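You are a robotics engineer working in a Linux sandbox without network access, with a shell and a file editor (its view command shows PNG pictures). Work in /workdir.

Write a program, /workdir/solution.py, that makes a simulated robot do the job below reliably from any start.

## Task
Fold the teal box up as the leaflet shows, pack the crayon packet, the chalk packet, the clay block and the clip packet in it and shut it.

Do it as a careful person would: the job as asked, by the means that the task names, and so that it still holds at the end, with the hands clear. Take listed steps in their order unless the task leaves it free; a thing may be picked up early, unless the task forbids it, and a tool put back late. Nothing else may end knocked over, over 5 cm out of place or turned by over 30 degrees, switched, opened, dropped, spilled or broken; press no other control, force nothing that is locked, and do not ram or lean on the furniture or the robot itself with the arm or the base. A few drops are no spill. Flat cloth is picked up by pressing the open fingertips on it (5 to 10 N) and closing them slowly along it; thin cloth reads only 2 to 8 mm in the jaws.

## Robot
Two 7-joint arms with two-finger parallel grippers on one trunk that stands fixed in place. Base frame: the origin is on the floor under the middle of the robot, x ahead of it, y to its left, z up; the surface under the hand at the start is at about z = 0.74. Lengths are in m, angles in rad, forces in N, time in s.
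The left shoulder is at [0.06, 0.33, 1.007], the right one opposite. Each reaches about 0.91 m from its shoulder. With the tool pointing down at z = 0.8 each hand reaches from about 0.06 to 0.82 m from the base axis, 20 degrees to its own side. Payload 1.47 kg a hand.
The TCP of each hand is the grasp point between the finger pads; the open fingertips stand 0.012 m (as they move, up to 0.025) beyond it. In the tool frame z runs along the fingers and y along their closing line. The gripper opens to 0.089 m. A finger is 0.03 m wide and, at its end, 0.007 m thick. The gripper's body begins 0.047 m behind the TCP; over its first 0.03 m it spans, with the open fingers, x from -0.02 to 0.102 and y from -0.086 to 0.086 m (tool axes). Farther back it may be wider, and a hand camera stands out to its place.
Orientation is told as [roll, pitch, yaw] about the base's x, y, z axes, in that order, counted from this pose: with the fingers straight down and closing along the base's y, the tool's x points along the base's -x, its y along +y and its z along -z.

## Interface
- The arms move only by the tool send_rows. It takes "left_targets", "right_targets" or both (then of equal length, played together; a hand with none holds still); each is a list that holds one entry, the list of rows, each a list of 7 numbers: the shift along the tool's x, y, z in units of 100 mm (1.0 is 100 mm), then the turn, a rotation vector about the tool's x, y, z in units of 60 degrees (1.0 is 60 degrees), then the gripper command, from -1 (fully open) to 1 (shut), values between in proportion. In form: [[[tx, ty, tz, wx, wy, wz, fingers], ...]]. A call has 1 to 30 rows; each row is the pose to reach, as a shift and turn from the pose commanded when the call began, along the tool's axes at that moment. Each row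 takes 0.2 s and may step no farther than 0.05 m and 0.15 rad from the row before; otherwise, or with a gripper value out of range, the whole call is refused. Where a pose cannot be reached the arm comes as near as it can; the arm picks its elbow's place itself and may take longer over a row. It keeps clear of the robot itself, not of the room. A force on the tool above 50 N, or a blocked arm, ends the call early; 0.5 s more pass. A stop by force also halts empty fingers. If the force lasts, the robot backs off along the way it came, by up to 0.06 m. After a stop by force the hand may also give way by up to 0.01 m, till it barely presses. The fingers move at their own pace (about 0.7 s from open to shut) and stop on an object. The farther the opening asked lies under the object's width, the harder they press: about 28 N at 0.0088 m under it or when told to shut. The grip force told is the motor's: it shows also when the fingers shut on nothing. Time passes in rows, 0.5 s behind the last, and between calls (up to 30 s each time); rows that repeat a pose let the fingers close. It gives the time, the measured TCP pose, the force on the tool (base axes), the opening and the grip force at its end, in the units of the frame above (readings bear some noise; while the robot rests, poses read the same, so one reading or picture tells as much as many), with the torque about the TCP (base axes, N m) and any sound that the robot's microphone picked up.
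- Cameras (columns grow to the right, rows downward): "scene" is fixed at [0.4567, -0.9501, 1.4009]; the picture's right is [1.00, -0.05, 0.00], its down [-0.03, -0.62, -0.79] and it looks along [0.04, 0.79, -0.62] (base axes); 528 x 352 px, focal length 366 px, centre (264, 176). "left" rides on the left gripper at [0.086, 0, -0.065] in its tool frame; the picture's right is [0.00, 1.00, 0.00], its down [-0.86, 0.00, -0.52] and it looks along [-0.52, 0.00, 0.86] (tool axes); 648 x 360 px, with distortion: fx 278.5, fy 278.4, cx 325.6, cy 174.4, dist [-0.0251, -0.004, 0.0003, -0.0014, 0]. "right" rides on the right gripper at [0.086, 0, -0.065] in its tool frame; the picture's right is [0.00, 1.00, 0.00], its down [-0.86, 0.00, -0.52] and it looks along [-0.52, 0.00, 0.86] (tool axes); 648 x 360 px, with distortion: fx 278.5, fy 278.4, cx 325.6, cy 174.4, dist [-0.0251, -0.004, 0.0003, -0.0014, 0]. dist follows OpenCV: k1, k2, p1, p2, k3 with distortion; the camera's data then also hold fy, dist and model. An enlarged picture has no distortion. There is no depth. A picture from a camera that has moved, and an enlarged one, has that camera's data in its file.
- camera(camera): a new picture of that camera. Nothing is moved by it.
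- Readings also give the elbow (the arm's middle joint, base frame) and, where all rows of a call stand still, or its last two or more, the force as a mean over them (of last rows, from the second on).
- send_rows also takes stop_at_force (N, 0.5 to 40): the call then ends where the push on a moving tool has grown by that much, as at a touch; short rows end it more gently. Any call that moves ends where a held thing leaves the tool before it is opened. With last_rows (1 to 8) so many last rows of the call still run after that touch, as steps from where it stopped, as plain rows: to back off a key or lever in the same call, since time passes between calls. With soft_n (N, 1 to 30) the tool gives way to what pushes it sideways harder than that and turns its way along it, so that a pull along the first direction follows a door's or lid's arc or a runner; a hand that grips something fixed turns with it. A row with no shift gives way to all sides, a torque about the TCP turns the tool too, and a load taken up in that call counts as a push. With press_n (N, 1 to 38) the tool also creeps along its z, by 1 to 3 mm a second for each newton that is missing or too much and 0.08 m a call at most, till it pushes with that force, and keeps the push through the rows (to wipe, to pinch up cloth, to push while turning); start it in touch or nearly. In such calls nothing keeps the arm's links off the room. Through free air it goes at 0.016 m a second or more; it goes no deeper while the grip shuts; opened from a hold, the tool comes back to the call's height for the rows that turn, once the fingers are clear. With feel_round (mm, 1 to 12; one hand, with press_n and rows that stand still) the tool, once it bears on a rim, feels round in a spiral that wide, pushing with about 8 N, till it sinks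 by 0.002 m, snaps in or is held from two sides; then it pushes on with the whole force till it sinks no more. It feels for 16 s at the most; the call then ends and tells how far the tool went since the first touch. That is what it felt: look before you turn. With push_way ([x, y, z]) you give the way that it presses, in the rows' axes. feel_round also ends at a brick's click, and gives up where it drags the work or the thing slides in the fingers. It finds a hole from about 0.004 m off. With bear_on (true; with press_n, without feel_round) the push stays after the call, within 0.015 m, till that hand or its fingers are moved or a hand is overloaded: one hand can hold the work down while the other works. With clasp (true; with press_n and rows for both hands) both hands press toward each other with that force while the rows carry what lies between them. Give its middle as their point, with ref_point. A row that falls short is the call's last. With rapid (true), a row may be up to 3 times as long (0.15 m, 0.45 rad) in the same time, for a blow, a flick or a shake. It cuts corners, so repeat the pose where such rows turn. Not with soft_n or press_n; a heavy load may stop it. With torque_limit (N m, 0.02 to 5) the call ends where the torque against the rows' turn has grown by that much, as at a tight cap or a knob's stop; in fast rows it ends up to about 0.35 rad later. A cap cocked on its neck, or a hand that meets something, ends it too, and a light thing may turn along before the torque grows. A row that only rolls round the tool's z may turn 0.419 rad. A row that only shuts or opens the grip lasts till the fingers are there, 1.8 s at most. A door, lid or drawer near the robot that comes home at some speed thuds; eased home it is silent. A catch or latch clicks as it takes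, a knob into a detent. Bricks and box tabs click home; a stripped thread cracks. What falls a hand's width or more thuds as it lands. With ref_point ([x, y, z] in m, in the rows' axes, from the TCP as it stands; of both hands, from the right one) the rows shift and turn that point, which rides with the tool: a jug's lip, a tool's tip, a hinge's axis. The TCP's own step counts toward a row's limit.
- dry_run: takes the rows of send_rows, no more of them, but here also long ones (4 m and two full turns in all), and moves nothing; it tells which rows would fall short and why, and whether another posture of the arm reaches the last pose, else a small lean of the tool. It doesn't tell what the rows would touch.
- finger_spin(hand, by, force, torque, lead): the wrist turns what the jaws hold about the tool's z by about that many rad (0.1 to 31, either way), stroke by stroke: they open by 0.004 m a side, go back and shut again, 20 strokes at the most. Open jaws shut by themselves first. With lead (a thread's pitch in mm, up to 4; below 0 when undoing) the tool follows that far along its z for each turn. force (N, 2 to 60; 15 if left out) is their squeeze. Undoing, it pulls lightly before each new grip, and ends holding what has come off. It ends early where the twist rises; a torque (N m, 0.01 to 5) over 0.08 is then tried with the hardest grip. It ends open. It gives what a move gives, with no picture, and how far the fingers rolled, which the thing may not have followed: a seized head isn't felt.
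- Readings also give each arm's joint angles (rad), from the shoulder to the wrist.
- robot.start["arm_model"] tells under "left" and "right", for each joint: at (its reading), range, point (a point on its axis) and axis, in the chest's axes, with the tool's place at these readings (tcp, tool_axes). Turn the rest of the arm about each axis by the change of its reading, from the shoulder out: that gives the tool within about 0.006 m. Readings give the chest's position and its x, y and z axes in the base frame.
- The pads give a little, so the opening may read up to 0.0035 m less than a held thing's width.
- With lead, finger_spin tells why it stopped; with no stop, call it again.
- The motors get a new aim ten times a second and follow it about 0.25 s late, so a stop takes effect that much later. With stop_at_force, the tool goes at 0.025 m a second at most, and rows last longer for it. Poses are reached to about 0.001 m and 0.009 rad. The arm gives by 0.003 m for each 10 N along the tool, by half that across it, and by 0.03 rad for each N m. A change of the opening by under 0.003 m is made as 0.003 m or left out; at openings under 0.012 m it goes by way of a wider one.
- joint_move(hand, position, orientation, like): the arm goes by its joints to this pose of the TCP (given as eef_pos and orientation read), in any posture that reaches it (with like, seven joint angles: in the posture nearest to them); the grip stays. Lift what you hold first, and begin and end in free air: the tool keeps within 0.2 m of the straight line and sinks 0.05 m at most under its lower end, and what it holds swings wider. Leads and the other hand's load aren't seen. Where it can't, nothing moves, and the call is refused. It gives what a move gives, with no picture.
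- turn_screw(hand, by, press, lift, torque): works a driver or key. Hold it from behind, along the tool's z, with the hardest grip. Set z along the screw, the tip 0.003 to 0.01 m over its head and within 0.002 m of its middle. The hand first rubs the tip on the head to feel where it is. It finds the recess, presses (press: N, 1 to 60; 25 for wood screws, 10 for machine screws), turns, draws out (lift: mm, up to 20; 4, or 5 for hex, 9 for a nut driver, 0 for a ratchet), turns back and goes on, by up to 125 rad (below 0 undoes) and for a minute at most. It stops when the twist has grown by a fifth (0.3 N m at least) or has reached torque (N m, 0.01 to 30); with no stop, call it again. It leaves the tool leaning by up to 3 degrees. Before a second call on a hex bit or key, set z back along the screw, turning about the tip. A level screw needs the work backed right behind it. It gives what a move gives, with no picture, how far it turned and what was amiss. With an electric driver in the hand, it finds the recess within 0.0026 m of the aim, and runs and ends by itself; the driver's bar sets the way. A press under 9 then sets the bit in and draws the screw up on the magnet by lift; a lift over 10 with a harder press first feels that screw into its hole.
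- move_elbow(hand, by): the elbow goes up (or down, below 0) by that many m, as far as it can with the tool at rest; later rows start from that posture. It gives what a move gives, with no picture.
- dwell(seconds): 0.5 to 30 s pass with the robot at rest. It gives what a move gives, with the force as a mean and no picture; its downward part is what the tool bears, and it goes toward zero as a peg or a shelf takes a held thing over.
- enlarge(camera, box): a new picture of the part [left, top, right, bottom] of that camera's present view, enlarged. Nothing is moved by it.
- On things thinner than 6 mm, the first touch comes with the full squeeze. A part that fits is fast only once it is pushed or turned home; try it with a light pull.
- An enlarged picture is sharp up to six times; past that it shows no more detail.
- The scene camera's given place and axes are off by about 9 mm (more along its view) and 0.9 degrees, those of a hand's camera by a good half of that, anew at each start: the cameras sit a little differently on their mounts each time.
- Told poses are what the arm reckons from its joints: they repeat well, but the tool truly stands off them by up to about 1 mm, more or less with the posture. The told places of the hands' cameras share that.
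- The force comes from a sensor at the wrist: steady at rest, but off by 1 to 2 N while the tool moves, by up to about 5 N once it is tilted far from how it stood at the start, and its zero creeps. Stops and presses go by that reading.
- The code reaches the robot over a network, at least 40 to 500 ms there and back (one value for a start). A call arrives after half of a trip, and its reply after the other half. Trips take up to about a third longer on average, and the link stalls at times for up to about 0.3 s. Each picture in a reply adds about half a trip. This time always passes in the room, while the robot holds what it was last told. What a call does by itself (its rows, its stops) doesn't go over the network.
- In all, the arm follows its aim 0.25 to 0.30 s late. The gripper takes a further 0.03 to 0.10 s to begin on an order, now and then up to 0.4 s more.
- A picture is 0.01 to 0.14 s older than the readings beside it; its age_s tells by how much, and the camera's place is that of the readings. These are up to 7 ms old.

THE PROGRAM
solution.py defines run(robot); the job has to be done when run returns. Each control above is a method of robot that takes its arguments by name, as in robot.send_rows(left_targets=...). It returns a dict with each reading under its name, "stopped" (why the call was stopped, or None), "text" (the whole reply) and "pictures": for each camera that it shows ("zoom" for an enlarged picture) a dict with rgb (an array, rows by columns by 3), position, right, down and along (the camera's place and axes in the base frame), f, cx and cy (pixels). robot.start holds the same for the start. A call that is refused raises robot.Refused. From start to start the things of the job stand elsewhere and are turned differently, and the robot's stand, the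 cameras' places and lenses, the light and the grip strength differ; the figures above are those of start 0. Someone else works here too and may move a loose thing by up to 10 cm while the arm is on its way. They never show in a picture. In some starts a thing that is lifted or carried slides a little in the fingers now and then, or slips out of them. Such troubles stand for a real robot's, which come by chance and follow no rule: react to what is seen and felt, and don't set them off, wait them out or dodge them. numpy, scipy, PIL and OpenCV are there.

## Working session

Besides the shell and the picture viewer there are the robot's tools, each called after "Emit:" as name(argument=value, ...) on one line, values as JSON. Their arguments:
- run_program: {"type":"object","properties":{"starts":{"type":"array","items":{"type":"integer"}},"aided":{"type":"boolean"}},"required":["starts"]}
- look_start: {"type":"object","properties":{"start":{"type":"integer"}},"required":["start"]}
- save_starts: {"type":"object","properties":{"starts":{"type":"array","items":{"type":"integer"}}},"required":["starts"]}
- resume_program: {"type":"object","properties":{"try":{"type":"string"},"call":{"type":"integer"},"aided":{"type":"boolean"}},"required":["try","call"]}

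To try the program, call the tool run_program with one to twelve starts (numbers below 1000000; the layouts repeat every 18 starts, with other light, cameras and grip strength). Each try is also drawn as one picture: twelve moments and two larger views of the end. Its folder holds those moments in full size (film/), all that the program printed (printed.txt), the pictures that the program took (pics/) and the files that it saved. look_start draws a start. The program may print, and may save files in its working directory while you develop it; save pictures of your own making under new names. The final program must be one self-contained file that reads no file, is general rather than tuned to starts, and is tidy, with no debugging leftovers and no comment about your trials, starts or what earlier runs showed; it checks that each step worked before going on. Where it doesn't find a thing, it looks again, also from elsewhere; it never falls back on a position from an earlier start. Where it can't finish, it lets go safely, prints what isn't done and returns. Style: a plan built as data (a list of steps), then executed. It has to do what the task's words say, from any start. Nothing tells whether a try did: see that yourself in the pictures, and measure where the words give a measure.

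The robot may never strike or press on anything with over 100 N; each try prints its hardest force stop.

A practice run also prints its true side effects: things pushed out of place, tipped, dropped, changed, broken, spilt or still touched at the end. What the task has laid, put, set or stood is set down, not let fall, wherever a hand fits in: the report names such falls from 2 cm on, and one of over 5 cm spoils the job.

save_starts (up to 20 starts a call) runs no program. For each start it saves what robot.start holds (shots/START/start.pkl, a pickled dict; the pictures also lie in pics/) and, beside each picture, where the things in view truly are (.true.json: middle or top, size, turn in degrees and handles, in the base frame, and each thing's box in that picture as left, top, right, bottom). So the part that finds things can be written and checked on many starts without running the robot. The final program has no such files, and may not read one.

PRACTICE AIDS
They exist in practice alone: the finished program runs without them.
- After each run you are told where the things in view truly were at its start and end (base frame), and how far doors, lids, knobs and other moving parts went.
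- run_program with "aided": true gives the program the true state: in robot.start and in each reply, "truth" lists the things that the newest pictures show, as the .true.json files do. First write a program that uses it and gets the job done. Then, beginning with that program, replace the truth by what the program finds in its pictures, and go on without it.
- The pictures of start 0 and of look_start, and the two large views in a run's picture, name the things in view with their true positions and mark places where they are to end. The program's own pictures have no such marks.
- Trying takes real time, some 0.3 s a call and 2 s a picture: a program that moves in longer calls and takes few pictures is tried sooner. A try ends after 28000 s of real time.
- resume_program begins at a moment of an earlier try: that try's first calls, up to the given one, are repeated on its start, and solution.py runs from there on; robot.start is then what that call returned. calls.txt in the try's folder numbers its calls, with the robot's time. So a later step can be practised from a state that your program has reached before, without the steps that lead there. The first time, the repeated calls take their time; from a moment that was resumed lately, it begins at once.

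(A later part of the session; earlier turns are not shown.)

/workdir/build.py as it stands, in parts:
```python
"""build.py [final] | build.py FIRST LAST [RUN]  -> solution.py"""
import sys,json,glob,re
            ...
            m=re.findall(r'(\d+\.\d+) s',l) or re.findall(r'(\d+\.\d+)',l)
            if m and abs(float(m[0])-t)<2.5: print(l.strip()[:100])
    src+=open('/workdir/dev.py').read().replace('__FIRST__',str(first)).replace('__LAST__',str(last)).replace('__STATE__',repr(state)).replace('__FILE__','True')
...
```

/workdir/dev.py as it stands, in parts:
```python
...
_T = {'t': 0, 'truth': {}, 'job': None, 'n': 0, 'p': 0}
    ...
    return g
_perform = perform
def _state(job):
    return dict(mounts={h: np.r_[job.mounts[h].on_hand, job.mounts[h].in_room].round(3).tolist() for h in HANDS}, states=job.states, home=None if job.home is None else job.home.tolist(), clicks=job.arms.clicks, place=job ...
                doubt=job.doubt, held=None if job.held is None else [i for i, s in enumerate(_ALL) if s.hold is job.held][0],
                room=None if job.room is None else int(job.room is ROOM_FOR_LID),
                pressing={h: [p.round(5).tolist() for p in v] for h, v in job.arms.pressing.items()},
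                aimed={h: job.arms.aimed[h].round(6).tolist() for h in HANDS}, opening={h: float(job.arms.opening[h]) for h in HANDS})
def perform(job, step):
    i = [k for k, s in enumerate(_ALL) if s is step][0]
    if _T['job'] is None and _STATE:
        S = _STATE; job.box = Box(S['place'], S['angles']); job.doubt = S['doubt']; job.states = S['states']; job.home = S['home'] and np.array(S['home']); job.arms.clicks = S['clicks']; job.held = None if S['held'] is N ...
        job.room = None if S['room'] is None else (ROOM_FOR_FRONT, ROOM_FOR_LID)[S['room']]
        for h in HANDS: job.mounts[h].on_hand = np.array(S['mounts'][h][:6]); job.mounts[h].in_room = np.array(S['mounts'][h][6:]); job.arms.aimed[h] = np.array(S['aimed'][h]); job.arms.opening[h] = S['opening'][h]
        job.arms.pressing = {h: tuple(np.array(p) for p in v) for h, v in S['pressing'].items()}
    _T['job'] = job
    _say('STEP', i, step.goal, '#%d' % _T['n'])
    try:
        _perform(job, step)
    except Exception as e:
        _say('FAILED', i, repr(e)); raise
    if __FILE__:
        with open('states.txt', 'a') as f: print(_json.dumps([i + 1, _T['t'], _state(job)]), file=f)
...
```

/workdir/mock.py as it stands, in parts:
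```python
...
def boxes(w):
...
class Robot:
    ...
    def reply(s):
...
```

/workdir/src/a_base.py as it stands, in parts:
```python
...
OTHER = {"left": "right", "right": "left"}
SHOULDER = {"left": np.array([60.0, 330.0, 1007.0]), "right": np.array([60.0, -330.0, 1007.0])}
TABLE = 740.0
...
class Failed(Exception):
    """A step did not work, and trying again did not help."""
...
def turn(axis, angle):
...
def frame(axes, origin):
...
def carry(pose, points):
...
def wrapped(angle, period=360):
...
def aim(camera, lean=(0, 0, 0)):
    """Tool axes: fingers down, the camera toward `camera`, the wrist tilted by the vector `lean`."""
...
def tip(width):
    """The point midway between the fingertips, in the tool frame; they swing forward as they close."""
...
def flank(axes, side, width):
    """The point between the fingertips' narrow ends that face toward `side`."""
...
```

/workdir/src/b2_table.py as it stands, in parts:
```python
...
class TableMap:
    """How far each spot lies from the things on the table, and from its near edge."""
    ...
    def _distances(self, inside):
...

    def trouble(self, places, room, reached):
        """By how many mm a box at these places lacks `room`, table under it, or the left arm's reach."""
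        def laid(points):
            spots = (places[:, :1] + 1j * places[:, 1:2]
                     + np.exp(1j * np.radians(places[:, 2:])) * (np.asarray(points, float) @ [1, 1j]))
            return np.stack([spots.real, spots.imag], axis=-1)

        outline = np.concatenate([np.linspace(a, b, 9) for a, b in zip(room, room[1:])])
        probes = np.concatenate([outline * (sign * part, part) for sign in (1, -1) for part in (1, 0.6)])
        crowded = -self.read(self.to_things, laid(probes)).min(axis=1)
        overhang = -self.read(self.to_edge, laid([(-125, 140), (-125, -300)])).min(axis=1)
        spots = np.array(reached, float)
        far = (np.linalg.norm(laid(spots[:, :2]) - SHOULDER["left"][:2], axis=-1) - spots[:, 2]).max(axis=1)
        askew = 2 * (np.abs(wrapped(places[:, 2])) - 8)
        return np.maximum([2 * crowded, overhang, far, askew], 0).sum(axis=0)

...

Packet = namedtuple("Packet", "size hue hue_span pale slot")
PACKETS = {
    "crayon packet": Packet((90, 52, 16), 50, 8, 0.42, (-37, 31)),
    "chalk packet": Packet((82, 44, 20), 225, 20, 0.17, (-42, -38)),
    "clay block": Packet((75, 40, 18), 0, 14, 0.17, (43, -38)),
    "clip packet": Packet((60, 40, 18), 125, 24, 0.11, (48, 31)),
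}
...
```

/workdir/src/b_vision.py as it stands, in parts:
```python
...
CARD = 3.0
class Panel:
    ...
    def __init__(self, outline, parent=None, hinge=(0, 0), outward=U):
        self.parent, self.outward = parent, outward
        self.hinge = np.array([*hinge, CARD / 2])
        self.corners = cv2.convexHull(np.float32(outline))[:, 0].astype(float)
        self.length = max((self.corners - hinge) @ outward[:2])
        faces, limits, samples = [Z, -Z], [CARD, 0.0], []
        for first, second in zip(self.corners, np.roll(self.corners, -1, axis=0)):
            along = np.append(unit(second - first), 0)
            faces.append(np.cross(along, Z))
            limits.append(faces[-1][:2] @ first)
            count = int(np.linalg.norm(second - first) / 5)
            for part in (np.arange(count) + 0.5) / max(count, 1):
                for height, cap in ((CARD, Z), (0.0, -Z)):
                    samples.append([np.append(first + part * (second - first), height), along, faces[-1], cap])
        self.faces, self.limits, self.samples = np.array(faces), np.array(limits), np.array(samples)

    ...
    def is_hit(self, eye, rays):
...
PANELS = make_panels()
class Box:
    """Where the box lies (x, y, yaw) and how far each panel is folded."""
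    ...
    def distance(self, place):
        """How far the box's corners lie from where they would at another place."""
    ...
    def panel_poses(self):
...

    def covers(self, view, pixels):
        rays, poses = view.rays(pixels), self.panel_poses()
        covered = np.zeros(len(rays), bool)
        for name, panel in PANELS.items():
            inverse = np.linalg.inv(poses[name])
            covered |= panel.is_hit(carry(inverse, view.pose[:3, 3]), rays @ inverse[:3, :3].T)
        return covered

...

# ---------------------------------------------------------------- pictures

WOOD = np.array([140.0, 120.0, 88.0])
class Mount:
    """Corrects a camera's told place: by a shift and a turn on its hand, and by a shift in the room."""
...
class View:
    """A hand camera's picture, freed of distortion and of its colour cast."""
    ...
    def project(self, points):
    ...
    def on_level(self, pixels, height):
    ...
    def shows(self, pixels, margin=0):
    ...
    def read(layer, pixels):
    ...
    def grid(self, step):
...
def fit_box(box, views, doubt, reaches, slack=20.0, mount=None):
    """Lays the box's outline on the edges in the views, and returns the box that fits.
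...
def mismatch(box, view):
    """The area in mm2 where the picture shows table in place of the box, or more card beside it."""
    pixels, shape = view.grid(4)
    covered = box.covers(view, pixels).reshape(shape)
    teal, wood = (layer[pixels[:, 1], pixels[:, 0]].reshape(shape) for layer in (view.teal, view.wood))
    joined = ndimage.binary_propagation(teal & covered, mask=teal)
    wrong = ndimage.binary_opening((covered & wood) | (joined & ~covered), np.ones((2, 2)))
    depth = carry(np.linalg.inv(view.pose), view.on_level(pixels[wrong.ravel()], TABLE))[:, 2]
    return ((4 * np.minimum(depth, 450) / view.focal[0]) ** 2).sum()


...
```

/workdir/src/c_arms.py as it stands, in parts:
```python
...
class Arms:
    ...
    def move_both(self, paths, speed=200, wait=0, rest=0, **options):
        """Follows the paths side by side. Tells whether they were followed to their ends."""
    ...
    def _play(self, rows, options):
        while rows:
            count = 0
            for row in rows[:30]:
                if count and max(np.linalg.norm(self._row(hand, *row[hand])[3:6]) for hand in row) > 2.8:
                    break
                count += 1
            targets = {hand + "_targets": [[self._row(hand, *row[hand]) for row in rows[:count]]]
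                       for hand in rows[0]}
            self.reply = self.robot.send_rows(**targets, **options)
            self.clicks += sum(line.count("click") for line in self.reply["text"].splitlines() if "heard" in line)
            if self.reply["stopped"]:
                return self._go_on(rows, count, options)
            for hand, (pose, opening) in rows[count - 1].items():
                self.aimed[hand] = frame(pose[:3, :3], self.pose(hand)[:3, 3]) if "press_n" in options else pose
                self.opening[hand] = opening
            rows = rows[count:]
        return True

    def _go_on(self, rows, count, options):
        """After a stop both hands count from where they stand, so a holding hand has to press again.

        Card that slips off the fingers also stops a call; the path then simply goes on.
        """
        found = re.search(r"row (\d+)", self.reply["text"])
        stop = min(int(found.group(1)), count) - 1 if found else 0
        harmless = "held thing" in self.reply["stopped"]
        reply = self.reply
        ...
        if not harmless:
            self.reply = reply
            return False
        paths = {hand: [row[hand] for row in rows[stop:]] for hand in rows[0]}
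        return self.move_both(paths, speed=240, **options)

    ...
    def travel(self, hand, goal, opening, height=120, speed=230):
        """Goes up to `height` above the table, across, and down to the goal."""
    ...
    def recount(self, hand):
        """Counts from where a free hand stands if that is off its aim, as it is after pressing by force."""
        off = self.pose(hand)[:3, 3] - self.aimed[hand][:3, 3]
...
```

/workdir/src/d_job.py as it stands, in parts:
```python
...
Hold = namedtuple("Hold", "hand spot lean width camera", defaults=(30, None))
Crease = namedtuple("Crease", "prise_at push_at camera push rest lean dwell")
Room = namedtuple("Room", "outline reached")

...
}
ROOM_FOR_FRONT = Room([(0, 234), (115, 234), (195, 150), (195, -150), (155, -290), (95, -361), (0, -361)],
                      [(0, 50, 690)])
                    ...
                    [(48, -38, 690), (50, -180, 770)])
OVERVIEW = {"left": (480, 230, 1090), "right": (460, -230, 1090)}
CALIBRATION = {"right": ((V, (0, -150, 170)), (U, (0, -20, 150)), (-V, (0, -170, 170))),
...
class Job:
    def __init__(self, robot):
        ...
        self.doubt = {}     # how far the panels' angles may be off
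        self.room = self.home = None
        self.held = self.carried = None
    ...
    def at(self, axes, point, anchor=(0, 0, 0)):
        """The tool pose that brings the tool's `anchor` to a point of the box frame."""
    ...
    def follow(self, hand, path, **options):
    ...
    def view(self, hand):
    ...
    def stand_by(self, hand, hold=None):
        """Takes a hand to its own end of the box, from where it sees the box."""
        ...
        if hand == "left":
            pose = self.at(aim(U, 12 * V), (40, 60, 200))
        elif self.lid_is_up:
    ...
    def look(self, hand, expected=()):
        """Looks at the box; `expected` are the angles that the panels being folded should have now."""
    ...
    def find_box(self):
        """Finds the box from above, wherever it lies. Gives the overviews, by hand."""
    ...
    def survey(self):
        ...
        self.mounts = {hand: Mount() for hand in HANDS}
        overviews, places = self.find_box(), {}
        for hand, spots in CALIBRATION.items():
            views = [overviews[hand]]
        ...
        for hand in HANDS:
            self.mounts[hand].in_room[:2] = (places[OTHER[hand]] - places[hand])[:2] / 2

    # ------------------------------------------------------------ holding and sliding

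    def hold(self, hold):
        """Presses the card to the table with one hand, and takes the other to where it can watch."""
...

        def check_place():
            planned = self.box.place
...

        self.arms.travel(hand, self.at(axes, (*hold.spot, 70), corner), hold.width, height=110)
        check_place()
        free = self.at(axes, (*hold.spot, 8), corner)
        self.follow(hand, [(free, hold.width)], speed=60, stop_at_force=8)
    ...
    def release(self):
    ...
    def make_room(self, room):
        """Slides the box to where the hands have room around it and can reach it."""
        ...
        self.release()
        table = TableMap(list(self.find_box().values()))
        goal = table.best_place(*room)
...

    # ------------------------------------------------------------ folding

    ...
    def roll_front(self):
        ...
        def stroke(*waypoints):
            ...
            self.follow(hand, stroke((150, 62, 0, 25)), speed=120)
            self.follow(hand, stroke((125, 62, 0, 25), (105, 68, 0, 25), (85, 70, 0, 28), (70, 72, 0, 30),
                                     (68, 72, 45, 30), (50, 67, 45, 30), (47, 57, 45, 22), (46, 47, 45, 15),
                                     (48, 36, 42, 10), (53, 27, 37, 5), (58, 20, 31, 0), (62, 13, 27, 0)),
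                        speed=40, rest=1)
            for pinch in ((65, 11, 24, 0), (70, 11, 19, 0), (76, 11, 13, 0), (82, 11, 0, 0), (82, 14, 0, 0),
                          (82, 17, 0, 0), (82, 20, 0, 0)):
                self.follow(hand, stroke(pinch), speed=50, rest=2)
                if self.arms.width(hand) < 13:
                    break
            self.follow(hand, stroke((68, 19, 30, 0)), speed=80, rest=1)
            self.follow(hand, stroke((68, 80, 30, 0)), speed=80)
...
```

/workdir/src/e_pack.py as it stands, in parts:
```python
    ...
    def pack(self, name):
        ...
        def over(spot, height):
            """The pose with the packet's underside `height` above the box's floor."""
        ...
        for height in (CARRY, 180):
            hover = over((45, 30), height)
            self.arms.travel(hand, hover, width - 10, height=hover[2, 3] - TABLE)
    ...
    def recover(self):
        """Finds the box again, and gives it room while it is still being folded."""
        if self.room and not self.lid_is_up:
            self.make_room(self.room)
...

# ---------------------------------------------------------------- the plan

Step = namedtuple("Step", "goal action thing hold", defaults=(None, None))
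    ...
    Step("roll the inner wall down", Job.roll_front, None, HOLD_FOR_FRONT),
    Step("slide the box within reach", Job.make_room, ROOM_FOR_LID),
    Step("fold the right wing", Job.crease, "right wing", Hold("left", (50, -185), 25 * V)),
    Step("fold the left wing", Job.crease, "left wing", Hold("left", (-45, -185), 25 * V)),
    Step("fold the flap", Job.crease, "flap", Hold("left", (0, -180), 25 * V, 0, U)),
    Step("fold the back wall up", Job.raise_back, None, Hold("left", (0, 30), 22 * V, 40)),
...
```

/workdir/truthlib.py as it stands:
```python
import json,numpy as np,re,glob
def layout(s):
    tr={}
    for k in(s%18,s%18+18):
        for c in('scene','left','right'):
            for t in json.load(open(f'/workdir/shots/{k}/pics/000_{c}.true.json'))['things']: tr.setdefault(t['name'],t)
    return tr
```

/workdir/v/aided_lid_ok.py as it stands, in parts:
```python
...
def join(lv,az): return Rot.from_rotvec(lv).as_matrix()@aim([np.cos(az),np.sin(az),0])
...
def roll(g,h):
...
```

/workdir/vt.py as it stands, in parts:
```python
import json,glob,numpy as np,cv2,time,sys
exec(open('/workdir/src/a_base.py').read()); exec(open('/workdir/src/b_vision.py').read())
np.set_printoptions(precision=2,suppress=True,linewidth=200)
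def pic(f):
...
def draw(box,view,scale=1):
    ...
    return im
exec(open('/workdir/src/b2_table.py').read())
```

Emit:
run_program(starts=[9], aided=true)

```text
start 9: the program ran to its end; ended at 86 s after 85 calls; force stops 1, the hardest at 50 N; side effects: none; picture: runs/045_start9/film.png
truly, at the start (base frame, m): teal box middle [0.515, -0.069, 0.741], turned 179.0 degrees; crayon packet middle [0.727, 0.292, 0.757], turned 118.0 degrees; teal box inside top [0.515, -0.071, 0.743], turned 179.0 degrees; chalk packet middle [0.686, 0.371, 0.759], turned 118.0 degrees; clay block middle [0.612, 0.231, 0.758], turned 118.0 degrees; clip packet middle [0.57, 0.311, 0.758], turned 118.0 degrees; teal box back wall middle [0.512, -0.182, 0.741], turned to -0.0 degrees (shut 90.0, open 0.0); teal box right side middle [0.387, -0.066, 0.741], turned to 0.0 degrees (shut 90.0, open 0.0); teal box right back ear middle [0.384, -0.178, 0.741], turned to 0.0 degrees (shut 90.0, open 0.0); teal box front wall middle [0.518, 0.044, 0.741], turned to -0.0 degrees (shut 90.0, open 0.0); teal box left side middle [0.643, -0.072, 0.741], turned to 0.0 degrees (shut 90.0, open 0.0); teal box left back ear middle [0.64, -0.185, 0.741], turned to 0.0 degrees (shut 90.0, open 0.0); teal box wall top middle [0.519, 0.074, 0.741], turned to -0.0 degrees (shut 90.0, open 0.0); order board middle [0.649, 0.301, 0.744], turned 118.0 degrees; teal box right front ear middle [0.39, 0.047, 0.741], turned to -0.0 degrees (shut 90.0, open 0.0); teal box lid middle [0.509, -0.29, 0.741], turned to 0.0 degrees (shut 90.0, open 0.0)
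truly, at the end (base frame, m): teal box middle [0.536, -0.054, 0.741], turned 178.0 degrees; crayon packet middle [0.727, 0.292, 0.757], turned 118.0 degrees; teal box inside top [0.536, -0.056, 0.743], turned 178.0 degrees; chalk packet middle [0.686, 0.371, 0.759], turned 118.0 degrees; clay block middle [0.612, 0.231, 0.758], turned 118.0 degrees; clip packet middle [0.57, 0.311, 0.758], turned 118.0 degrees; teal box lid flap middle [0.528, -0.378, 0.742], turned to 0.0 degrees (shut 90.0, open 0.0); teal box right lid wing middle [0.413, -0.275, 0.742], turned to 0.1 degrees (shut 90.0, open 0.0); teal box lid middle [0.53, -0.275, 0.742], turned to -0.0 degrees (shut 90.0, open 0.0); teal box left lid wing middle [0.648, -0.282, 0.742], turned to 0.1 degrees (shut 90.0, open 0.0); order board middle [0.649, 0.301, 0.744], turned 118.0 degrees; teal box back wall middle [0.533, -0.167, 0.742], turned to 0.0 degrees (shut 90.0, open 0.0); practice cloth middle [0.71, -0.688, 0.755], its own corners [[0.623, -0.621, 0.76], [0.603, -0.755, 0.742], [0.788, -0.743, 0.752], [0.808, -0.641, 0.741]], 31% lying open; teal box inner wall middle [0.541, 0.119, 0.742], turned to -0.0 degrees (shut 90.0, open 0.0); teal box left back ear middle [0.661, -0.17, 0.742], turned to 0.4 degrees (shut 90.0, open 0.0); teal box wall top middle [0.54, 0.089, 0.742], turned to -0.0 degrees (shut 90.0, open 0.0)
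truly, parts that move: teal box back wall turns from 90 (shut) to 0 (open) degrees: -0 at the start, -0 to 0.1 on the way, 0 at the end; teal box right side turns from 90 (shut) to 0 (open) degrees: 0 at the start, 0 to 0.5 on the way, 0.5 at the end; teal box right back ear turns from 90 (shut) to 0 (open) degrees: 0 at the start, 0 to 0.4 on the way, 0.4 at the end; teal box front wall turns from 90 (shut) to 0 (open) degrees: -0 at the start, -0 to 0.4 on the way, 0.1 at the end; teal box left side turns from 90 (shut) to 0 (open) degrees: 0 at the start, 0 to 0.5 on the way, 0.4 at the end; teal box left back ear turns from 90 (shut) to 0 (open) degrees: 0 at the start, 0 to 0.5 on the way, 0.4 at the end; teal box wall top turns from 90 (shut) to 0 (open) degrees: -0 at the start, -0 to -0 on the way, -0 at the end; teal box right front ear turns from 90 (shut) to 0 (open) degrees: -0 at the start, -0 to 0.3 on the way, 0.2 at the end
w 70 F 3 speed 80 lean 0 cmd -40 moved 1.0 -16.0 -1.0 force -0.1 1.8 3.3
w 70 F 15 speed 80 lean 0 cmd 40 moved 4.0 20.0 0.0 force 0.3 0.8 2.9
w 70 F 28 speed 80 lean 0 cmd -40 moved 3.0 -27.0 0.0 force 1.0 5.8 17.2
w 70 F 7 speed 15 lean 0 cmd 40 moved 2.0 33.0 0.0 force -0.1 -2.6 6.3
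w 0 F 10 speed 80 lean 0 cmd -40 moved 1.0 -24.0 0.0 force -0.3 3.9 9.0
w 89 F 10 speed 80 lean 0 cmd 40 moved 4.0 30.0 0.0 force -0.3 -3.0 6.6
w 70 F 10 speed 200 lean 0 cmd -40 moved 0.0 -23.0 0.0 force 1.6 3.3 7.5
w 70 F 10 speed 80 lean 25 cmd 40 moved 2.0 21.0 0.0 force -0.5 0.6 1.4
w 70 F 10 speed 80 lean 25 cmd -40 moved 1.0 -27.0 1.0 force -1.7 6.8 20.9
w 30 F 10 speed 80 lean 0 cmd 40 moved 3.0 28.0 -1.0 force -0.8 -4.9 12.1
lean 6 y -150 first short x 180 
lean 6 y -230 first short x 230 
lean 6 y -330 first short x 270 right hand would fall short: row 15, 16, 17, 18, 19, 20, 21, 22, 23, 24, 25, 26, 27, 28, 29, 30 (row 15: the a
lean 6 y -400 first short x 240 
lean 6 y -460 first short x 200 
lean 12 y -150 first short x 190 
lean 12 y -230 first short x 260 
lean 12 y -330 first short x 290 right hand would fall short: row 13, 14, 15, 16, 17, 18, 19, 20, 21, 22, 23, 24, 25, 26, 27, 28, 29, 30 (row 1
lean 12 y -400 first short x 260 
lean 12 y -460 first short x 220 
The box is folded, packed and shut.
```

```bash
cd /workdir && cat > t8.py <<'EOF'
from vt import *
from truthlib import layout
for s in (1,8,13):
    fs=[f for f in sorted(glob.glob(f'runs/041_start{s}/pics/*.png')) if 'scene' not in f and '000_' not in f]
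    m=TableMap([View(pic(f),Mount()) for f in fs[:2]]); L=layout(s); e=L['box leaflet']
    P=np.argwhere(m.things)*4+m.CORNER; q=(P-1000*np.array(e['centre'][:2]))@turn(Z,e['yaw'])[:2,:2]; q=q[(np.abs(q)<(260,200)).all(1)]
    print(s,e['size'],e['yaw'],np.percentile(q,[1,99],axis=0).T.round(), 'edge x',[int(100+4*np.argmax(m.to_edge[:,j]>0)) for j in (100,150,200)])
for s in range(18):
    L=layout(s); print(s,[(n[:6],[int(1000*x) for x in t['centre'][:2]],int(t['yaw'])) for n,t in L.items() if n in('box leaflet','order board','practice cloth')],[n for n in L if 'teal' not in n and n not in('box leaflet','order board','practice cloth',*PACKETS)])
print(L['order board']['size'])
EOF
python3 t8.py
```

```text
1 [0.42, 0.193, 0.265] -77.0 [[-215.   74.]
 [ -90.    4.]] edge x [300, 296, 296]
8 [0.42, 0.193, 0.265] -89.0 [[-206.  254.]
 [ -89.  103.]] edge x [204, 208, 212]Traceback (most recent call last):
  File "/workdir/t8.py", line 5, in <module>
    m=TableMap([View(pic(f),Mount()) for f in fs[:2]]); L=layout(s); e=L['box leaflet']
                                                                       ~^^^^^^^^^^^^^^^
KeyError: 'box leaflet'
```

```bash
cd /workdir && sed -i 's/for s in (1,8,13)/for s in ()/' t8.py && python3 t8.py
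```

```text
0 [('order ', [644, 118], -88)] []
1 [('box le', [832, -285], -77), ('order ', [623, 141], -175)] []
2 [] []
3 [] []
4 [('order ', [468, 216], -109)] []
5 [('box le', [829, -214], -74)] []
6 [('order ', [528, 284], 12)] []
7 [('order ', [543, 151], 141)] []
8 [('order ', [387, 219], 129), ('box le', [671, -289], -89)] []
9 [('order ', [649, 301], 118)] []
10 [('order ', [648, 208], 66)] []
11 [('order ', [504, 36], -88), ('box le', [741, -370], -93)] []
12 [('order ', [511, 183], -117)] []
13 [('order ', [636, 69], 91)] []
14 [('order ', [546, 279], -8)] []
15 [('order ', [565, 243], -88)] []
16 [('order ', [612, 177], 95)] []
17 [] []Traceback (most recent call last):
  File "/workdir/t8.py", line 10, in <module>
    print(L['order board']['size'])
          ~^^^^^^^^^^^^^^^
KeyError: 'order board'
```

```bash
cd /workdir && cat > ed.py <<'EOF'
def sub(f,a,b,n=1):
    f='/workdir/'+f; s=open(f).read(); assert s.count(a)==n,(f,a[:60],s.count(a)); open(f,'w').write(s.replace(a,b))
def between(f,a,b,new):
    f='/workdir/'+f; s=open(f).read(); assert s.count(a)==1,(a,s.count(a)); i=s.index(a); j=s.index(b,i+len(a)); open(f,'w').write(s[:i]+new+s[j:])
EOF
python3 - <<'EOF'
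from ed import *
between('src/b_vision.py','    def covers(self, view, pixels):','# ---------------------------------------------------------------- pictures','''    def hits(self, view, pixels):
        """For each panel, which of the pixels it covers."""
        rays, poses = view.rays(pixels), self.panel_poses()
        inverses = (np.linalg.inv(poses[name]) for name in PANELS)
        return np.array([panel.is_hit(carry(inverse, view.pose[:3, 3]), rays @ inverse[:3, :3].T)
                         for panel, inverse in zip(PANELS.values(), inverses)])

    def covers(self, view, pixels):
        return self.hits(view, pixels).any(axis=0)

    def silhouette(self, view):
        """Points where the printed faces end in the picture: (panel, flat point, pixel, outward normal)."""
        poses, found = self.panel_poses(), []
        for index, (name, panel) in enumerate(PANELS.items()):
            point, along, outward, face = panel.samples.transpose(1, 0, 2)
            sight = carry(np.linalg.inv(poses[name]), view.pose[:3, 3]) - point
            pixel, ahead, beyond = (view.project(carry(poses[name], point + step)) for step in (0, along, outward))
            keep = ((sight * face).sum(1) > 0.15 * np.linalg.norm(sight, axis=1)) & view.shows(pixel, 5)
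            normal = (ahead - pixel)[keep] @ [[0, 1], [-1, 0]]
            normal *= np.sign((normal * (beyond - pixel)[keep]).sum(1, keepdims=True))
            normal /= np.linalg.norm(normal, axis=1, keepdims=True) + 1e-12
            found.append((np.full(keep.sum(), index), point[keep], pixel[keep], normal))
        index, point, pixel, normal = (np.concatenate(part) for part in zip(*found))
        others = self.hits(view, pixel + 0.5 * normal)
        others[index, np.arange(len(index))] = False
        free = ~others.any(axis=0) & ~self.covers(view, pixel + 6 * normal)
        return index[free], point[free], pixel[free], normal[free]


''')
sub('src/b_vision.py','''                for height, cap in ((CARD, Z), (0.0, -Z)):
                    samples.append([np.append(first + part * (second - first), height), along, faces[-1], cap])''','''                for height, face in ((CARD, Z), (0.0, -Z)):
                    samples.append([np.append(first + part * (second - first), height), along, faces[-1], face])''')
between('src/b2_table.py','    def trouble(self, places, room, reached):','Packet = namedtuple','''    def trouble(self, places, room, margin=0):
        """By how many mm a box at these places lacks room, table under it, or the arms' reach."""
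        def laid(points):
            spots = (places[:, :1] + 1j * places[:, 1:2]
                     + np.exp(1j * np.radians(places[:, 2:])) * (np.asarray(points, float)[:, :2] @ [1, 1j]))
            return np.stack([spots.real, spots.imag], axis=-1)

        def past_limits(hand, spots):
            return np.linalg.norm(laid(spots) - SHOULDER[hand][:2], axis=-1) - np.array(spots)[:, 2]

        outline = np.concatenate([np.linspace(a, b, 9) for a, b in zip(room.outline, np.roll(room.outline, 1, 0))])
        crowded = margin - self.read(self.to_things, laid(np.concatenate([outline, 0.6 * outline]))).min(axis=1)
        overhang = margin - self.read(self.to_edge, laid([(-125, 140), (-125, -300)])).min(axis=1)
        far = margin + past_limits("left", room.left_reaches).max(axis=1)
        near = margin - past_limits("right", room.right_reaches).min(axis=1)
        askew = 2 * (np.abs(wrapped(places[:, 2])) - 8)
        return np.maximum([2 * crowded, overhang, far, near, askew], 0).sum(axis=0)

    def best_place(self, room):
        places = np.mgrid[350:571:5, -330:-69:5, -8:9:4].reshape(3, -1).T.astype(float)
        unease = (((places - (470, -110, 0)) / (30, 60, 5)) ** 2).sum(axis=1)
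        return places[np.argmin(self.trouble(places, room) + 0.5 * self.trouble(places, room, 8) + unease)]


''')
f='src/c_arms.py'
sub(f,'''                self.aimed[hand] = frame(pose[:3, :3], self.pose(hand)[:3, 3]) if "press_n" in options else pose
                self.opening[hand] = opening
''','''                self.aimed[hand], self.opening[hand] = pose, opening
                if "press_n" in options or f"{hand} hand out of reach" in self.reply["text"]:
                    self.recount(hand)
''')
between(f,'''        """Counts from where a free hand''','''        return False
''','''        """Counts from where the hand stands if that is off its aim. Tells whether it was."""
        aimed, pose = self.aimed[hand], self.pose(hand)
        if Rotation.from_matrix(aimed[:3, :3].T @ pose[:3, :3]).magnitude() > 0.04:
            self.aimed[hand] = pose
        elif np.linalg.norm(pose[:3, 3] - aimed[:3, 3]) > 2.2:
            self.aimed[hand] = frame(aimed[:3, :3], pose[:3, 3])
''')
sub(f,'''frame(aimed[:3, :3], pose[:3, 3])
        return False
''','''frame(aimed[:3, :3], pose[:3, 3])
        return self.aimed[hand] is not aimed
''')
f='src/d_job.py'
sub(f,'''Room = namedtuple("Room", "outline reached")''','''# The outline that has to be clear, and points (u, v, limit) that must not lie too far from the left
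# shoulder or too near to the right one.
Room = namedtuple("Room", "outline left_reaches right_reaches")''')
between(f,'ROOM_FOR_FRONT = Room','OVERVIEW =','''ROOM_FOR_FRONT = Room([(115, 234), (195, 150), (195, -150), (155, -290), (95, -361), (-95, -361), (-155, -290),
                       (-195, -150), (-195, 150), (-115, 234)], [(0, 50, 690)], [(-190, -20, 185)])
ROOM_FOR_WING = Room([(125, 120), (150, 60), (195, -170), (195, -300), (95, -361), (-95, -361), (-155, -290),
                      (-125, 120)], [(-45, -180, 770)], [(0, -200, 200)])
ROOM_FOR_LID = Room([(125, 120), (150, 60), (130, -300), (95, -390), (-95, -390), (-195, -300), (-195, -170),
                     (-125, 120)], [(48, -38, 690), (50, -180, 770)], [(-190, -262, 200), (-152, -215, 200)])
DRAG = (Hold("left", (0, 40), 25 * V), Hold("right", (0, -220), -25 * V, 30, -V))
''')
sub(f,'self.room = self.home = None','self.table = self.room = self.home = None')
sub(f,'''        overviews, places = self.find_box(), {}
''','''        overviews, places = self.find_box(), {}
''')
sub(f,'''(places[OTHER[hand]] - places[hand])[:2] / 2
''','''(places[OTHER[hand]] - places[hand])[:2] / 2
        self.table = TableMap(overviews.values())
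''')
between(f,'    def hold(self, hold):','        def check_place','''    def bearing_on(self, hold, height):
        """The pose that has the holding fingers' lowest corner `height` above the table."""
        axes = aim(-hold.lean if hold.camera is None else hold.camera, hold.lean)
        return self.at(axes, (*hold.spot, height), flank(axes, hold.lean, hold.width))

    def hold(self, hold):
        """Presses the card to the table with one hand, and takes the other to where it can watch."""
        if hold is self.held:
            return
        self.release()
        hand, watcher = hold.hand, OTHER[hold.hand]
        self.stand_by(watcher, hold)

''')
sub(f,"self.at(axes, (*hold.spot, 70), corner), hold.width, height=110)","self.bearing_on(hold, 70), hold.width, height=110)")
sub(f,"free = self.at(axes, (*hold.spot, 8), corner)","free = self.bearing_on(hold, 8)")
between(f,'''        table = TableMap(list(self.find_box().values()))''','    # ------------------------------------------------------------ folding','''        goal = self.table.best_place(room)
        for _ in range(6):
            self.stand_by("right")
            self.look("right")
            trouble = self.table.trouble(np.array([self.box.place, goal]), room)
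            if trouble[0] < trouble[1] + 3 or self.box.distance(goal) < 6:
                self.home = self.box.place
                return
            self.slide(goal)
        raise Failed("the box does not slide into place")

    def slide(self, goal):
        """Drags the card with both hands, slowly, for it follows only friction."""
        def paths(height):
            return {hold.hand: [(self.bearing_on(hold, height), hold.width)] for hold in DRAG}

        for hold in DRAG:
            self.arms.travel(hold.hand, self.bearing_on(hold, 70), hold.width)
        if not self.arms.move_both(paths(8), speed=60, stop_at_force=8):
            raise Failed("a hand landed on something")
        start = self.box.place
        step = np.append(goal[:2] - start[:2], wrapped(goal[2] - start[2]))
        drag = paths(-3)
        for part in np.linspace(0, 1, 2 + int(self.box.distance(goal) / 20))[1:]:
            self.box = Box(start + part * step, self.box.angles)
            drag = {hand: drag[hand] + path for hand, path in paths(-3).items()}
        self.arms.move_both(drag, speed=18)
        self.arms.move_both(paths(70), speed=120)

''')
between(f,'''            self.follow(hand, stroke((125, 62, 0, 25)''','''                self.follow(hand, stroke(pinch)''','''            self.follow(hand, stroke((125, 62, 0, 25), (105, 68, 0, 25), (85, 70, 0, 28), (70, 72, 0, 30),
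                                     (68, 72, 45, 30), (50, 67, 45, 30), (44, 57, 48, 22), (41, 46, 50, 15),
                                     (43, 33, 48, 10), (48, 21, 43, 5), (54, 11, 37, 0), (59, 5, 32, 0)),
                        speed=40, rest=1)
            for pinch in ((65, 5, 25, 0), (72, 6, 18, 0), (82, 8, 0, 0), (85, 12, 0, 0), (87, 16, 0, 0),
                          (89, 20, 0, 0)):
''')
sub(f,'''            self.follow(hand, stroke((68, 19, 30, 0)), speed=80, rest=1)''','''            self.follow(hand, stroke((68, 14, 30, 0)), speed=80, rest=1)''')
f='src/e_pack.py'
between(f,'''        if self.room and not self.lid_is_up:''','# ---------------------------------------------------------------- the plan','''        if self.table:
            self.table = TableMap(self.find_box().values())
            self.stand_by("right")
        if self.room and not self.lid_is_up:
            self.make_room(self.room)
        elif self.room:
            self.home = self.box.place


''')
sub(f,'''    Step("slide the box within reach", Job.make_room, ROOM_FOR_LID),
    Step("fold the right wing", Job.crease, "right wing", Hold("left", (50, -185), 25 * V)),
    Step("fold the left wing", Job.crease, "left wing", Hold("left", (-45, -185), 25 * V)),
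''','''    Step("slide the lid clear", Job.make_room, ROOM_FOR_WING),
    Step("fold the left wing", Job.crease, "left wing", Hold("left", (-45, -185), 25 * V)),
    Step("slide the box within reach", Job.make_room, ROOM_FOR_LID),
    Step("fold the right wing", Job.crease, "right wing", Hold("left", (50, -185), 25 * V)),
''')
f='dev.py'
sub(f,"room=None if job.room is None else int(job.room is ROOM_FOR_LID),","room=None if job.room is None else [r is job.room for r in _ROOMS].index(True), table=_pack(job.table),")
sub(f,"(ROOM_FOR_FRONT, ROOM_FOR_LID)[S['room']]","_ROOMS[S['room']]; job.table = _unpack(S['table'])")
sub(f,"_perform = perform\n","""import base64 as _b64, zlib as _zl
_ROOMS = (ROOM_FOR_FRONT, ROOM_FOR_WING, ROOM_FOR_LID)
def _pack(t): return t and _b64.b64encode(_zl.compress(np.packbits([t.things, t.to_edge > 0]).tobytes())).decode()
def _unpack(s):
    if not s: return None
    a, b = np.unpackbits(np.frombuffer(_zl.decompress(_b64.b64decode(s)), np.uint8)).astype(bool).reshape(2, 230, 360)
    t = TableMap.__new__(TableMap); t.things = a; t.to_things = t._distances(~a); t.to_edge = t._distances(b); return t
_view = Job.view
def _view2(s, hand):
    v = _view(s, hand); b = _T['truth'].get('teal box')
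    if s.box is not None:
        with open('looks.txt', 'a') as f: print(_json.dumps(dict(n=_T['p'], t=_T['t'], hand=hand, at=v.told[:3, 3].round(1).tolist(), mount=np.r_[v.mount.on_hand, v.mount.in_room].round(3).tolist(), place=s.box.place.round(1).tolist(),
            angles={k: round(float(x), 1) for k, x in s.box.angles.items()}, doubt=s.doubt, states=s.states, step=_T.get('step'),
            truth=b and [1000 * b['centre'][0], 1000 * b['centre'][1], wrapped(b['yaw'] + 180)],
            now={n[9:].replace('lid wing', 'wing').replace('lid flap', 'flap'): t['now'] for n, t in _T['truth'].items() if 'now' in t})), file=f)
    return v
Job.view = _view2
_perform = perform
""")
sub(f,"    _T['job'] = job\n","    _T['job'] = job; _T['step'] = i\n")
EOF
cat > t9.py <<'EOF'
from vt import *
for run,step,f,truth,ang in (('044_start9',8,'171_left',(521,-67,-2),{}),('044_start9',9,'190_left',(522,-69,-1),{'front wall':41,'wall top':23,'inner wall':5}),('044_start8',10,'281_left',(370,-175,6),{'front wall':90,'wall top':80,'inner wall':100})):
    S=[s for s in map(json.loads,open(f'runs/{run}/states.txt')) if s[0]==step][-1][2]; m=Mount(); m.on_hand=np.array(S['mounts']['left'][:6]); m.in_room=np.array(S['mounts']['left'][6:])
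    v=View(pic(f'runs/{run}/pics/{f}.png'),m); a={**S['angles'],'right side':88,'left side':88,**ang}
    d={'right side':2,'left side':2,**{k:10 for k in ang}}
    b=fit_box(Box(np.add(truth,(4,-4,1)),a),[v],d,(16,8,4,3),16); print(b.place-truth,b.error,b.count,{k:round(b.angles[k]) for k in d},mismatch(b,v))
    px,sh=v.grid(4); cov=b.covers(v,px); im=draw(b,v)
    for p in px[cov&v.wood[px[:,1],px[:,0]]]: cv2.circle(im,tuple(map(int,p)),1,(0,0,255),-1)
    for p in px[~cov&v.teal[px[:,1],px[:,0]]]: cv2.circle(im,tuple(map(int,p)),1,(255,255,255),-1)
    cv2.imwrite(f'v/{f}.png',im)
EOF
python3 t9.py; python3 mont.py v/m.png 2 0.9 v/171_left.png v/190_left.png
```

```text
[ 2.56 -0.28  0.36] 0.2576628203225627 171 {'right side': 87, 'left side': 88} 800.4623065398105
[ 2.76 -0.61 -0.57] 0.44896618195080895 142 {'right side': 87, 'left side': 88, 'front wall': 42, 'wall top': 22, 'inner wall': 5} 1048.9091368954905
[ 1.83  0.05 -0.01] 1.0700868889191955 80 {'right side': 89, 'left side': 88, 'front wall': 90, 'wall top': 80, 'inner wall': 100} 681.6101629646497
```

View /workdir/v/m.png

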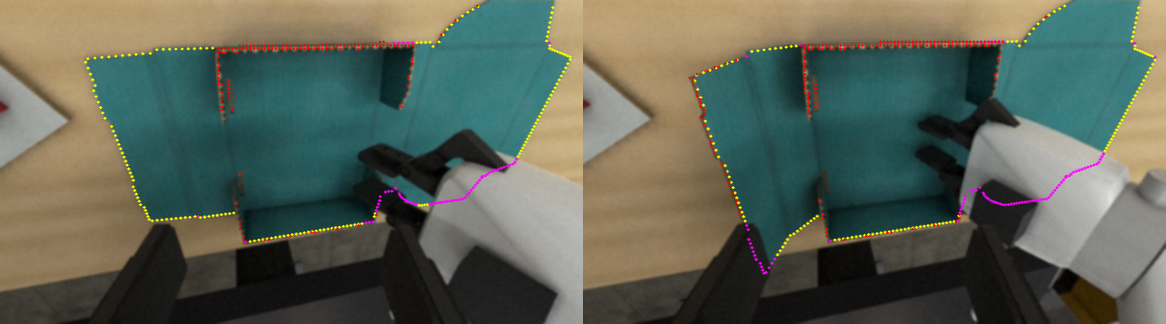

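```bash
cd /workdir && python3 - <<'EOF'
from ed import *
sub('src/b_vision.py','''    wrong = ndimage.binary_opening((covered & wood) | (joined & ~covered), np.ones((2, 2)))
''','''    wrong = (ndimage.binary_opening(covered & wood, np.ones((3, 3)))
             | ndimage.binary_opening(joined & ~covered, np.ones((2, 2))))
''')
EOF
cat > t10.py <<'EOF'
from vt import *
import mock
p0=pic('runs/044_start9/pics/171_left.png'); v0=View(p0,Mount()); fing=np.zeros((360,648),bool)
for poly in([(178,248),(207,258),(203,305),(150,360),(100,360),(125,305)],[(432,248),(460,258),(520,360),(470,360),(432,300)]): cv2.fillConvexPoly(fing.view(np.uint8),np.int32(poly),1)
CAM=frame(np.column_stack([[0,1,0],[-.857,0,-.515],[-.515,0,.857]]),(86,0,-65))
def synth(box,tool,other=None):
    M=box.pose@tool@CAM; p=dict(p0,position=M[:3,3]/1000,right=M[:3,0],down=M[:3,1],along=M[:3,2],dist=np.zeros(5)); v=View(p,Mount())
    px,sh=v.grid(1); g=carry(np.linalg.inv(box.pose),v.on_level(px,TABLE)); im=np.where((g[:,0]>-135)[:,None],WOOD,(30,30,30)); im[box.covers(v,px)]=(40,100,105); im=np.uint8(im.reshape(*sh,3)); im[fing]=20
    if other is not None:
        for b in mock.boxes(30):
            c=np.array([[b[i],b[2+j],b[4+k]] for i in(0,1) for j in(0,1) for k in(0,1)]); cv2.fillConvexPoly(im,cv2.convexHull(np.int32(np.clip(v.project(carry(box.pose@other,c)),-3000,3000))),(150,150,150))
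    return View(dict(p,rgb=im),Mount())
A={**dict.fromkeys(PANELS,0.),**{k:88 for k in PANELS if 'ear' in k or 'side' in k}}; F=('front wall','wall top','inner wall'); R={**A,**dict(zip(F,(90,85,94)))}
W={**R,'left wing':94,'right wing':94,'flap':65}; ax=aim(-V,-25*V); H=frame(ax,(0,-42,9)-ax@tip(30)); sd={'left side':2,'right side':2}; wd={**sd,'left wing':2,'right wing':2,'flap':2}; fd={**sd,**dict.fromkeys(F,10)}; bd={**wd,'back wall':10,'lid':10}
cases=[('flat',A,sd,H),('raised',{**A,**dict(zip(F,(42,24,3)))},fd,H),('rolled',R,fd,H),('back',{**W,'back wall':41,'lid':6},bd,None),('sprung',{**W,'back wall':50,'lid':45},bd,None),('shut',{**W,'back wall':89,'lid':93,'flap':86},bd,None)]
if __name__=='__main__':
  for tool in ((U,12*V,(40,60,200)),(U,20*V,(75,135,200)),(U,20*V,(75,100,230)),(U,10*V-8*U,(70,130,220)),(U,0*V,(75,0,230)),(U,15*V-15*U,(30,130,230)),(U,-31*U+10*V,(-40,40,280))):
    out=[]
    for n,a,d,o in cases:
        b=Box((470,-110,0),a); f=fit_box(b,[synth(b,frame(aim(*tool[:2]),tool[2]),o)],d,(4,3),16); out.append('%s %.2f/%d'%(n,f.error,f.count))
    print(tool[1],tool[2],' '.join(out))
  for spot in ((45,30),(60,60),(70,100)):
   for z in (100,130):
    n,a,d,o=cases[3]; b=Box((470,-110,0),a); f=fit_box(b,[synth(b,frame(aim(U),(*spot,z)))],{**wd,'back wall':5,'lid':5},(4,3),16); print('hover',spot,z,'%.2f/%d'%(f.error,f.count))
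EOF
python3 t10.py
```

```text
[ 0. 12.  0.] (40, 60, 200) flat 0.24/123 raised 0.59/98 rolled 0.95/49 back 2.70/29 sprung 2.58/21 shut 8.12/36
[ 0. 20.  0.] (75, 135, 200) flat 0.26/179 raised 0.63/147 rolled 0.32/145 back 0.71/100 sprung 0.71/102 shut 0.73/106
[ 0. 20.  0.] (75, 100, 230) flat 0.27/168 raised 0.70/138 rolled 0.74/95 back 2.29/60 sprung 2.15/60 shut 8.11/53
[-8. 10.  0.] (70, 130, 220) flat 0.31/139 raised 0.67/109 rolled 0.81/101 back 1.24/59 sprung 1.27/59 shut 1.26/69
[0. 0. 0.] (75, 0, 230) flat 0.27/195 raised 0.38/169 rolled 0.39/113 back 1.62/46 sprung 1.75/56 shut 2.42/27
[-15.  15.   0.] (30, 130, 230) flat 0.28/145 raised 0.57/116 rolled 0.59/113 back 0.70/68 sprung 0.73/61 shut 0.76/92
[-31.  10.   0.] (-40, 40, 280) flat 0.34/187 raised 0.82/180 rolled 0.86/120 back 0.89/160 sprung 1.58/125 shut 1.72/70
hover (45, 30) 100 2.07/31
hover (45, 30) 130 1.11/13
hover (60, 60) 100 0.69/44
hover (60, 60) 130 1.29/43
hover (70, 100) 100 3.90/35
hover (70, 100) 130 3.71/39
```

```bash
cd /workdir && cat > t11.py <<'EOF'
from t10 import *
cv2.fillConvexPoly(fing.view(np.uint8),np.int32([(250,170),(400,170),(480,360),(170,360)]),1)
n,a,d,o=cases[3]; b=Box((470,-110,0),a)
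for spot in ((60,60),(70,30),(75,45),(85,40),(60,20),(20,30),(0,30)):
    out=[]
    for du,dv in((0,0),(-15,0),(15,0),(0,15),(0,-15)):
        f=fit_box(b,[synth(b,frame(aim(U),(spot[0]+du,spot[1]+dv,100)))],{**wd,'back wall':5,'lid':5},(4,3),16); out.append('%.2f/%d'%(f.error,f.count))
    print(spot,*out)
EOF
python3 t11.py
```

```text
(60, 60) 0.69/44 10.74/3 0.67/48 1.04/39 1.14/44
(70, 30) 0.82/48 1.25/47 0.80/50 0.66/47 0.80/49
(75, 45) 0.69/48 1.14/44 0.81/49 0.67/48 1.03/50
(85, 40) 0.79/49 0.76/47 0.87/48 0.77/48 0.80/50
(60, 20) 0.89/51 3.07/21 0.86/50 1.85/44 0.57/66
(20, 30) 16.00/0 16.00/0 13.08/4 15.93/1 16.00/2
(0, 30) 16.00/0 16.00/0 16.00/0 16.00/0 16.00/0
```

```bash
cd /workdir && python3 - <<'EOF'
from ed import *
sub('src/d_job.py','pose = self.at(aim(U, 12 * V), (40, 60, 200))','pose = self.at(aim(U, 20 * V), (75, 135, 200))')
sub('src/e_pack.py','self.at(aim(U, 12 * V), (40, 60, 200))','self.at(aim(U), (40, 20, 200))')
sub('src/e_pack.py','over((45, 30), height)','over((85, 35), height)')
sub('dev.py',"_unpack(S['table'])","_unpack(S.get('table'))")
sub('build.py',"abs(float(m[0])-t)<2.5","abs(float(m[0])-t)<0.35")
EOF
python3 build.py 8 10 044_start9; grep -n "prise:879\|prise:874" runs/044_start9/log.txt | cut -c1-100
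```

```text
state time 291.0
134 291.0 s send_rows
135 291.2 s camera
14:  67    prise:874 r -138.0 50.0 3.5 w44.8 F -2 -2 9 off4  
16:  73    prise:879 r -111.2 49.7 37.6 w45.8 F -9 -2 3   rs41
31: 112    prise:874 r 140.5 49.9 2.7 w44.1 F 0 -0 4 off4  
33: 118    prise:879 r 114.0 48.2 40.6 w45.1 F 8 -1 2   ls44
100: 310    prise:874 l -0.6 184.7 2.7 w36.0 F -3 1 7 off4  
102: 316    prise:879 l -0.9 143.0 54.3 w35.7 F -0 2 -0   wt13
```

Emit:
resume_program(try="044_start9", call=134, aided=true)

```text
start 9: the program crashed; ended at 335 s after 23 calls; force stops 1, the hardest at 50 N; side effects: art box inner is still touched; picture: runs/046_start9/film.png
truly, at the start (base frame, m): teal box middle [0.515, -0.069, 0.741], turned 179.0 degrees; crayon packet middle [0.727, 0.292, 0.757], turned 118.0 degrees; teal box inside top [0.515, -0.071, 0.743], turned 179.0 degrees; chalk packet middle [0.686, 0.371, 0.759], turned 118.0 degrees; clay block middle [0.612, 0.231, 0.758], turned 118.0 degrees; clip packet middle [0.57, 0.311, 0.758], turned 118.0 degrees; teal box back wall middle [0.512, -0.182, 0.741], turned to -0.0 degrees (shut 90.0, open 0.0); teal box right side middle [0.387, -0.066, 0.741], turned to 0.0 degrees (shut 90.0, open 0.0); teal box right back ear middle [0.384, -0.178, 0.741], turned to 0.0 degrees (shut 90.0, open 0.0); teal box front wall middle [0.518, 0.044, 0.741], turned to -0.0 degrees (shut 90.0, open 0.0); teal box left side middle [0.643, -0.072, 0.741], turned to 0.0 degrees (shut 90.0, open 0.0); teal box left back ear middle [0.64, -0.185, 0.741], turned to 0.0 degrees (shut 90.0, open 0.0); teal box wall top middle [0.519, 0.074, 0.741], turned to -0.0 degrees (shut 90.0, open 0.0); order board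 middle [0.649, 0.301, 0.744], turned 118.0 degrees; teal box right front ear middle [0.39, 0.047, 0.741], turned to -0.0 degrees (shut 90.0, open 0.0); teal box lid middle [0.509, -0.29, 0.741], turned to 0.0 degrees (shut 90.0, open 0.0)
truly, at the end (base frame, m): teal box middle [0.522, -0.072, 0.742], turned 178.0 degrees; crayon packet middle [0.727, 0.292, 0.757], turned 118.0 degrees; teal box inside top [0.522, -0.073, 0.743], turned 178.0 degrees; chalk packet middle [0.686, 0.371, 0.759], turned 118.0 degrees; clay block middle [0.612, 0.231, 0.758], turned 118.0 degrees; clip packet middle [0.57, 0.311, 0.758], turned 118.0 degrees; teal box inner wall middle [0.525, 0.059, 0.813], turned to 4.8 degrees (shut 90.0, open 0.0); teal box wall top middle [0.525, 0.051, 0.784], turned to 23.4 degrees (shut 90.0, open 0.0); teal box front wall middle [0.525, 0.033, 0.761], turned to 48.2 degrees (shut 90.0, open 0.0); teal box right back ear middle [0.446, -0.154, 0.77], turned to 87.4 degrees (shut 90.0, open 0.0); teal box left back ear middle [0.594, -0.158, 0.771], turned to 87.5 degrees (shut 90.0, open 0.0); teal box back wall middle [0.519, -0.185, 0.741], turned to 0.0 degrees (shut 90.0, open 0.0); teal box left front ear middle [0.599, 0.011, 0.771], turned to 87.5 degrees (shut 90.0, open 0.0); teal box right front ear middle [0.451, 0.015, 0.77], turned to 86.5 degrees (shut 90.0, open 0.0); teal box right side middle [0.419, -0.069, 0.768], turned to 86.9 degrees (shut 90.0, open 0.0); teal box left side middle [0.626, -0.074, 0.768], turned to 84.7 degrees (shut 90.0, open 0.0)
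truly, parts that move: teal box back wall turns from 90 (shut) to 0 (open) degrees: -0 at the start, -0.4 to 1.2 on the way, 0 at the end; teal box right side turns from 90 (shut) to 0 (open) degrees: 0 at the start, 0 to 146.7 on the way, 86.9 at the end; teal box right back ear turns from 90 (shut) to 0 (open) degrees: 0 at the start, -27.9 to 149.9 on the way, 87.4 at the end; teal box front wall turns from 90 (shut) to 0 (open) degrees: -0 at the start, -0.1 to 82.8 on the way, 48.2 at the end; teal box left side turns from 90 (shut) to 0 (open) degrees: 0 at the start, 0 to 143 on the way, 84.7 at the end; teal box left back ear turns from 90 (shut) to 0 (open) degrees: 0 at the start, -18.5 to 150.2 on the way, 87.5 at the end; teal box wall top turns from 90 (shut) to 0 (open) degrees: -0 at the start, -0.3 to 47.8 on the way, 23.4 at the end; teal box right front ear turns from 90 (shut) to 0 (open) degrees: -0 at the start, -27.9 to 149.1 on the way, 86.5 at the end
Could not fold the front wall up: the left hand was stopped: stopped in row 5 (right hand): the force on the tool passed its limit at 50 N (the readings are from after the stop); the commanded pose is now the measured one
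Traceback (most recent call last):
  File "solution.py", line 1420, in run
    _run(_wrap_robot(robot))
    ~~~~^^^^^^^^^^^^^^^^^^^^
  File "solution.py", line 1315, in run
    if not achieve(job, step):
           ~~~~~~~^^^^^^^^^^^
  File "solution.py", line 1300, in achieve
    job.recover()
    ~~~~~~~~~~~^^
  File "solution.py", line 1256, in recover
    self.make_room(self.room)
    ~~~~~~~~~~~~~~^^^^^^^^^^^
  File "solution.py", line 857, in make_room
    goal = self.table.best_place(room)
           ^^^^^^^^^^^^^^^^^^^^^
AttributeError: 'NoneType' object has no attribute 'best_place'
```

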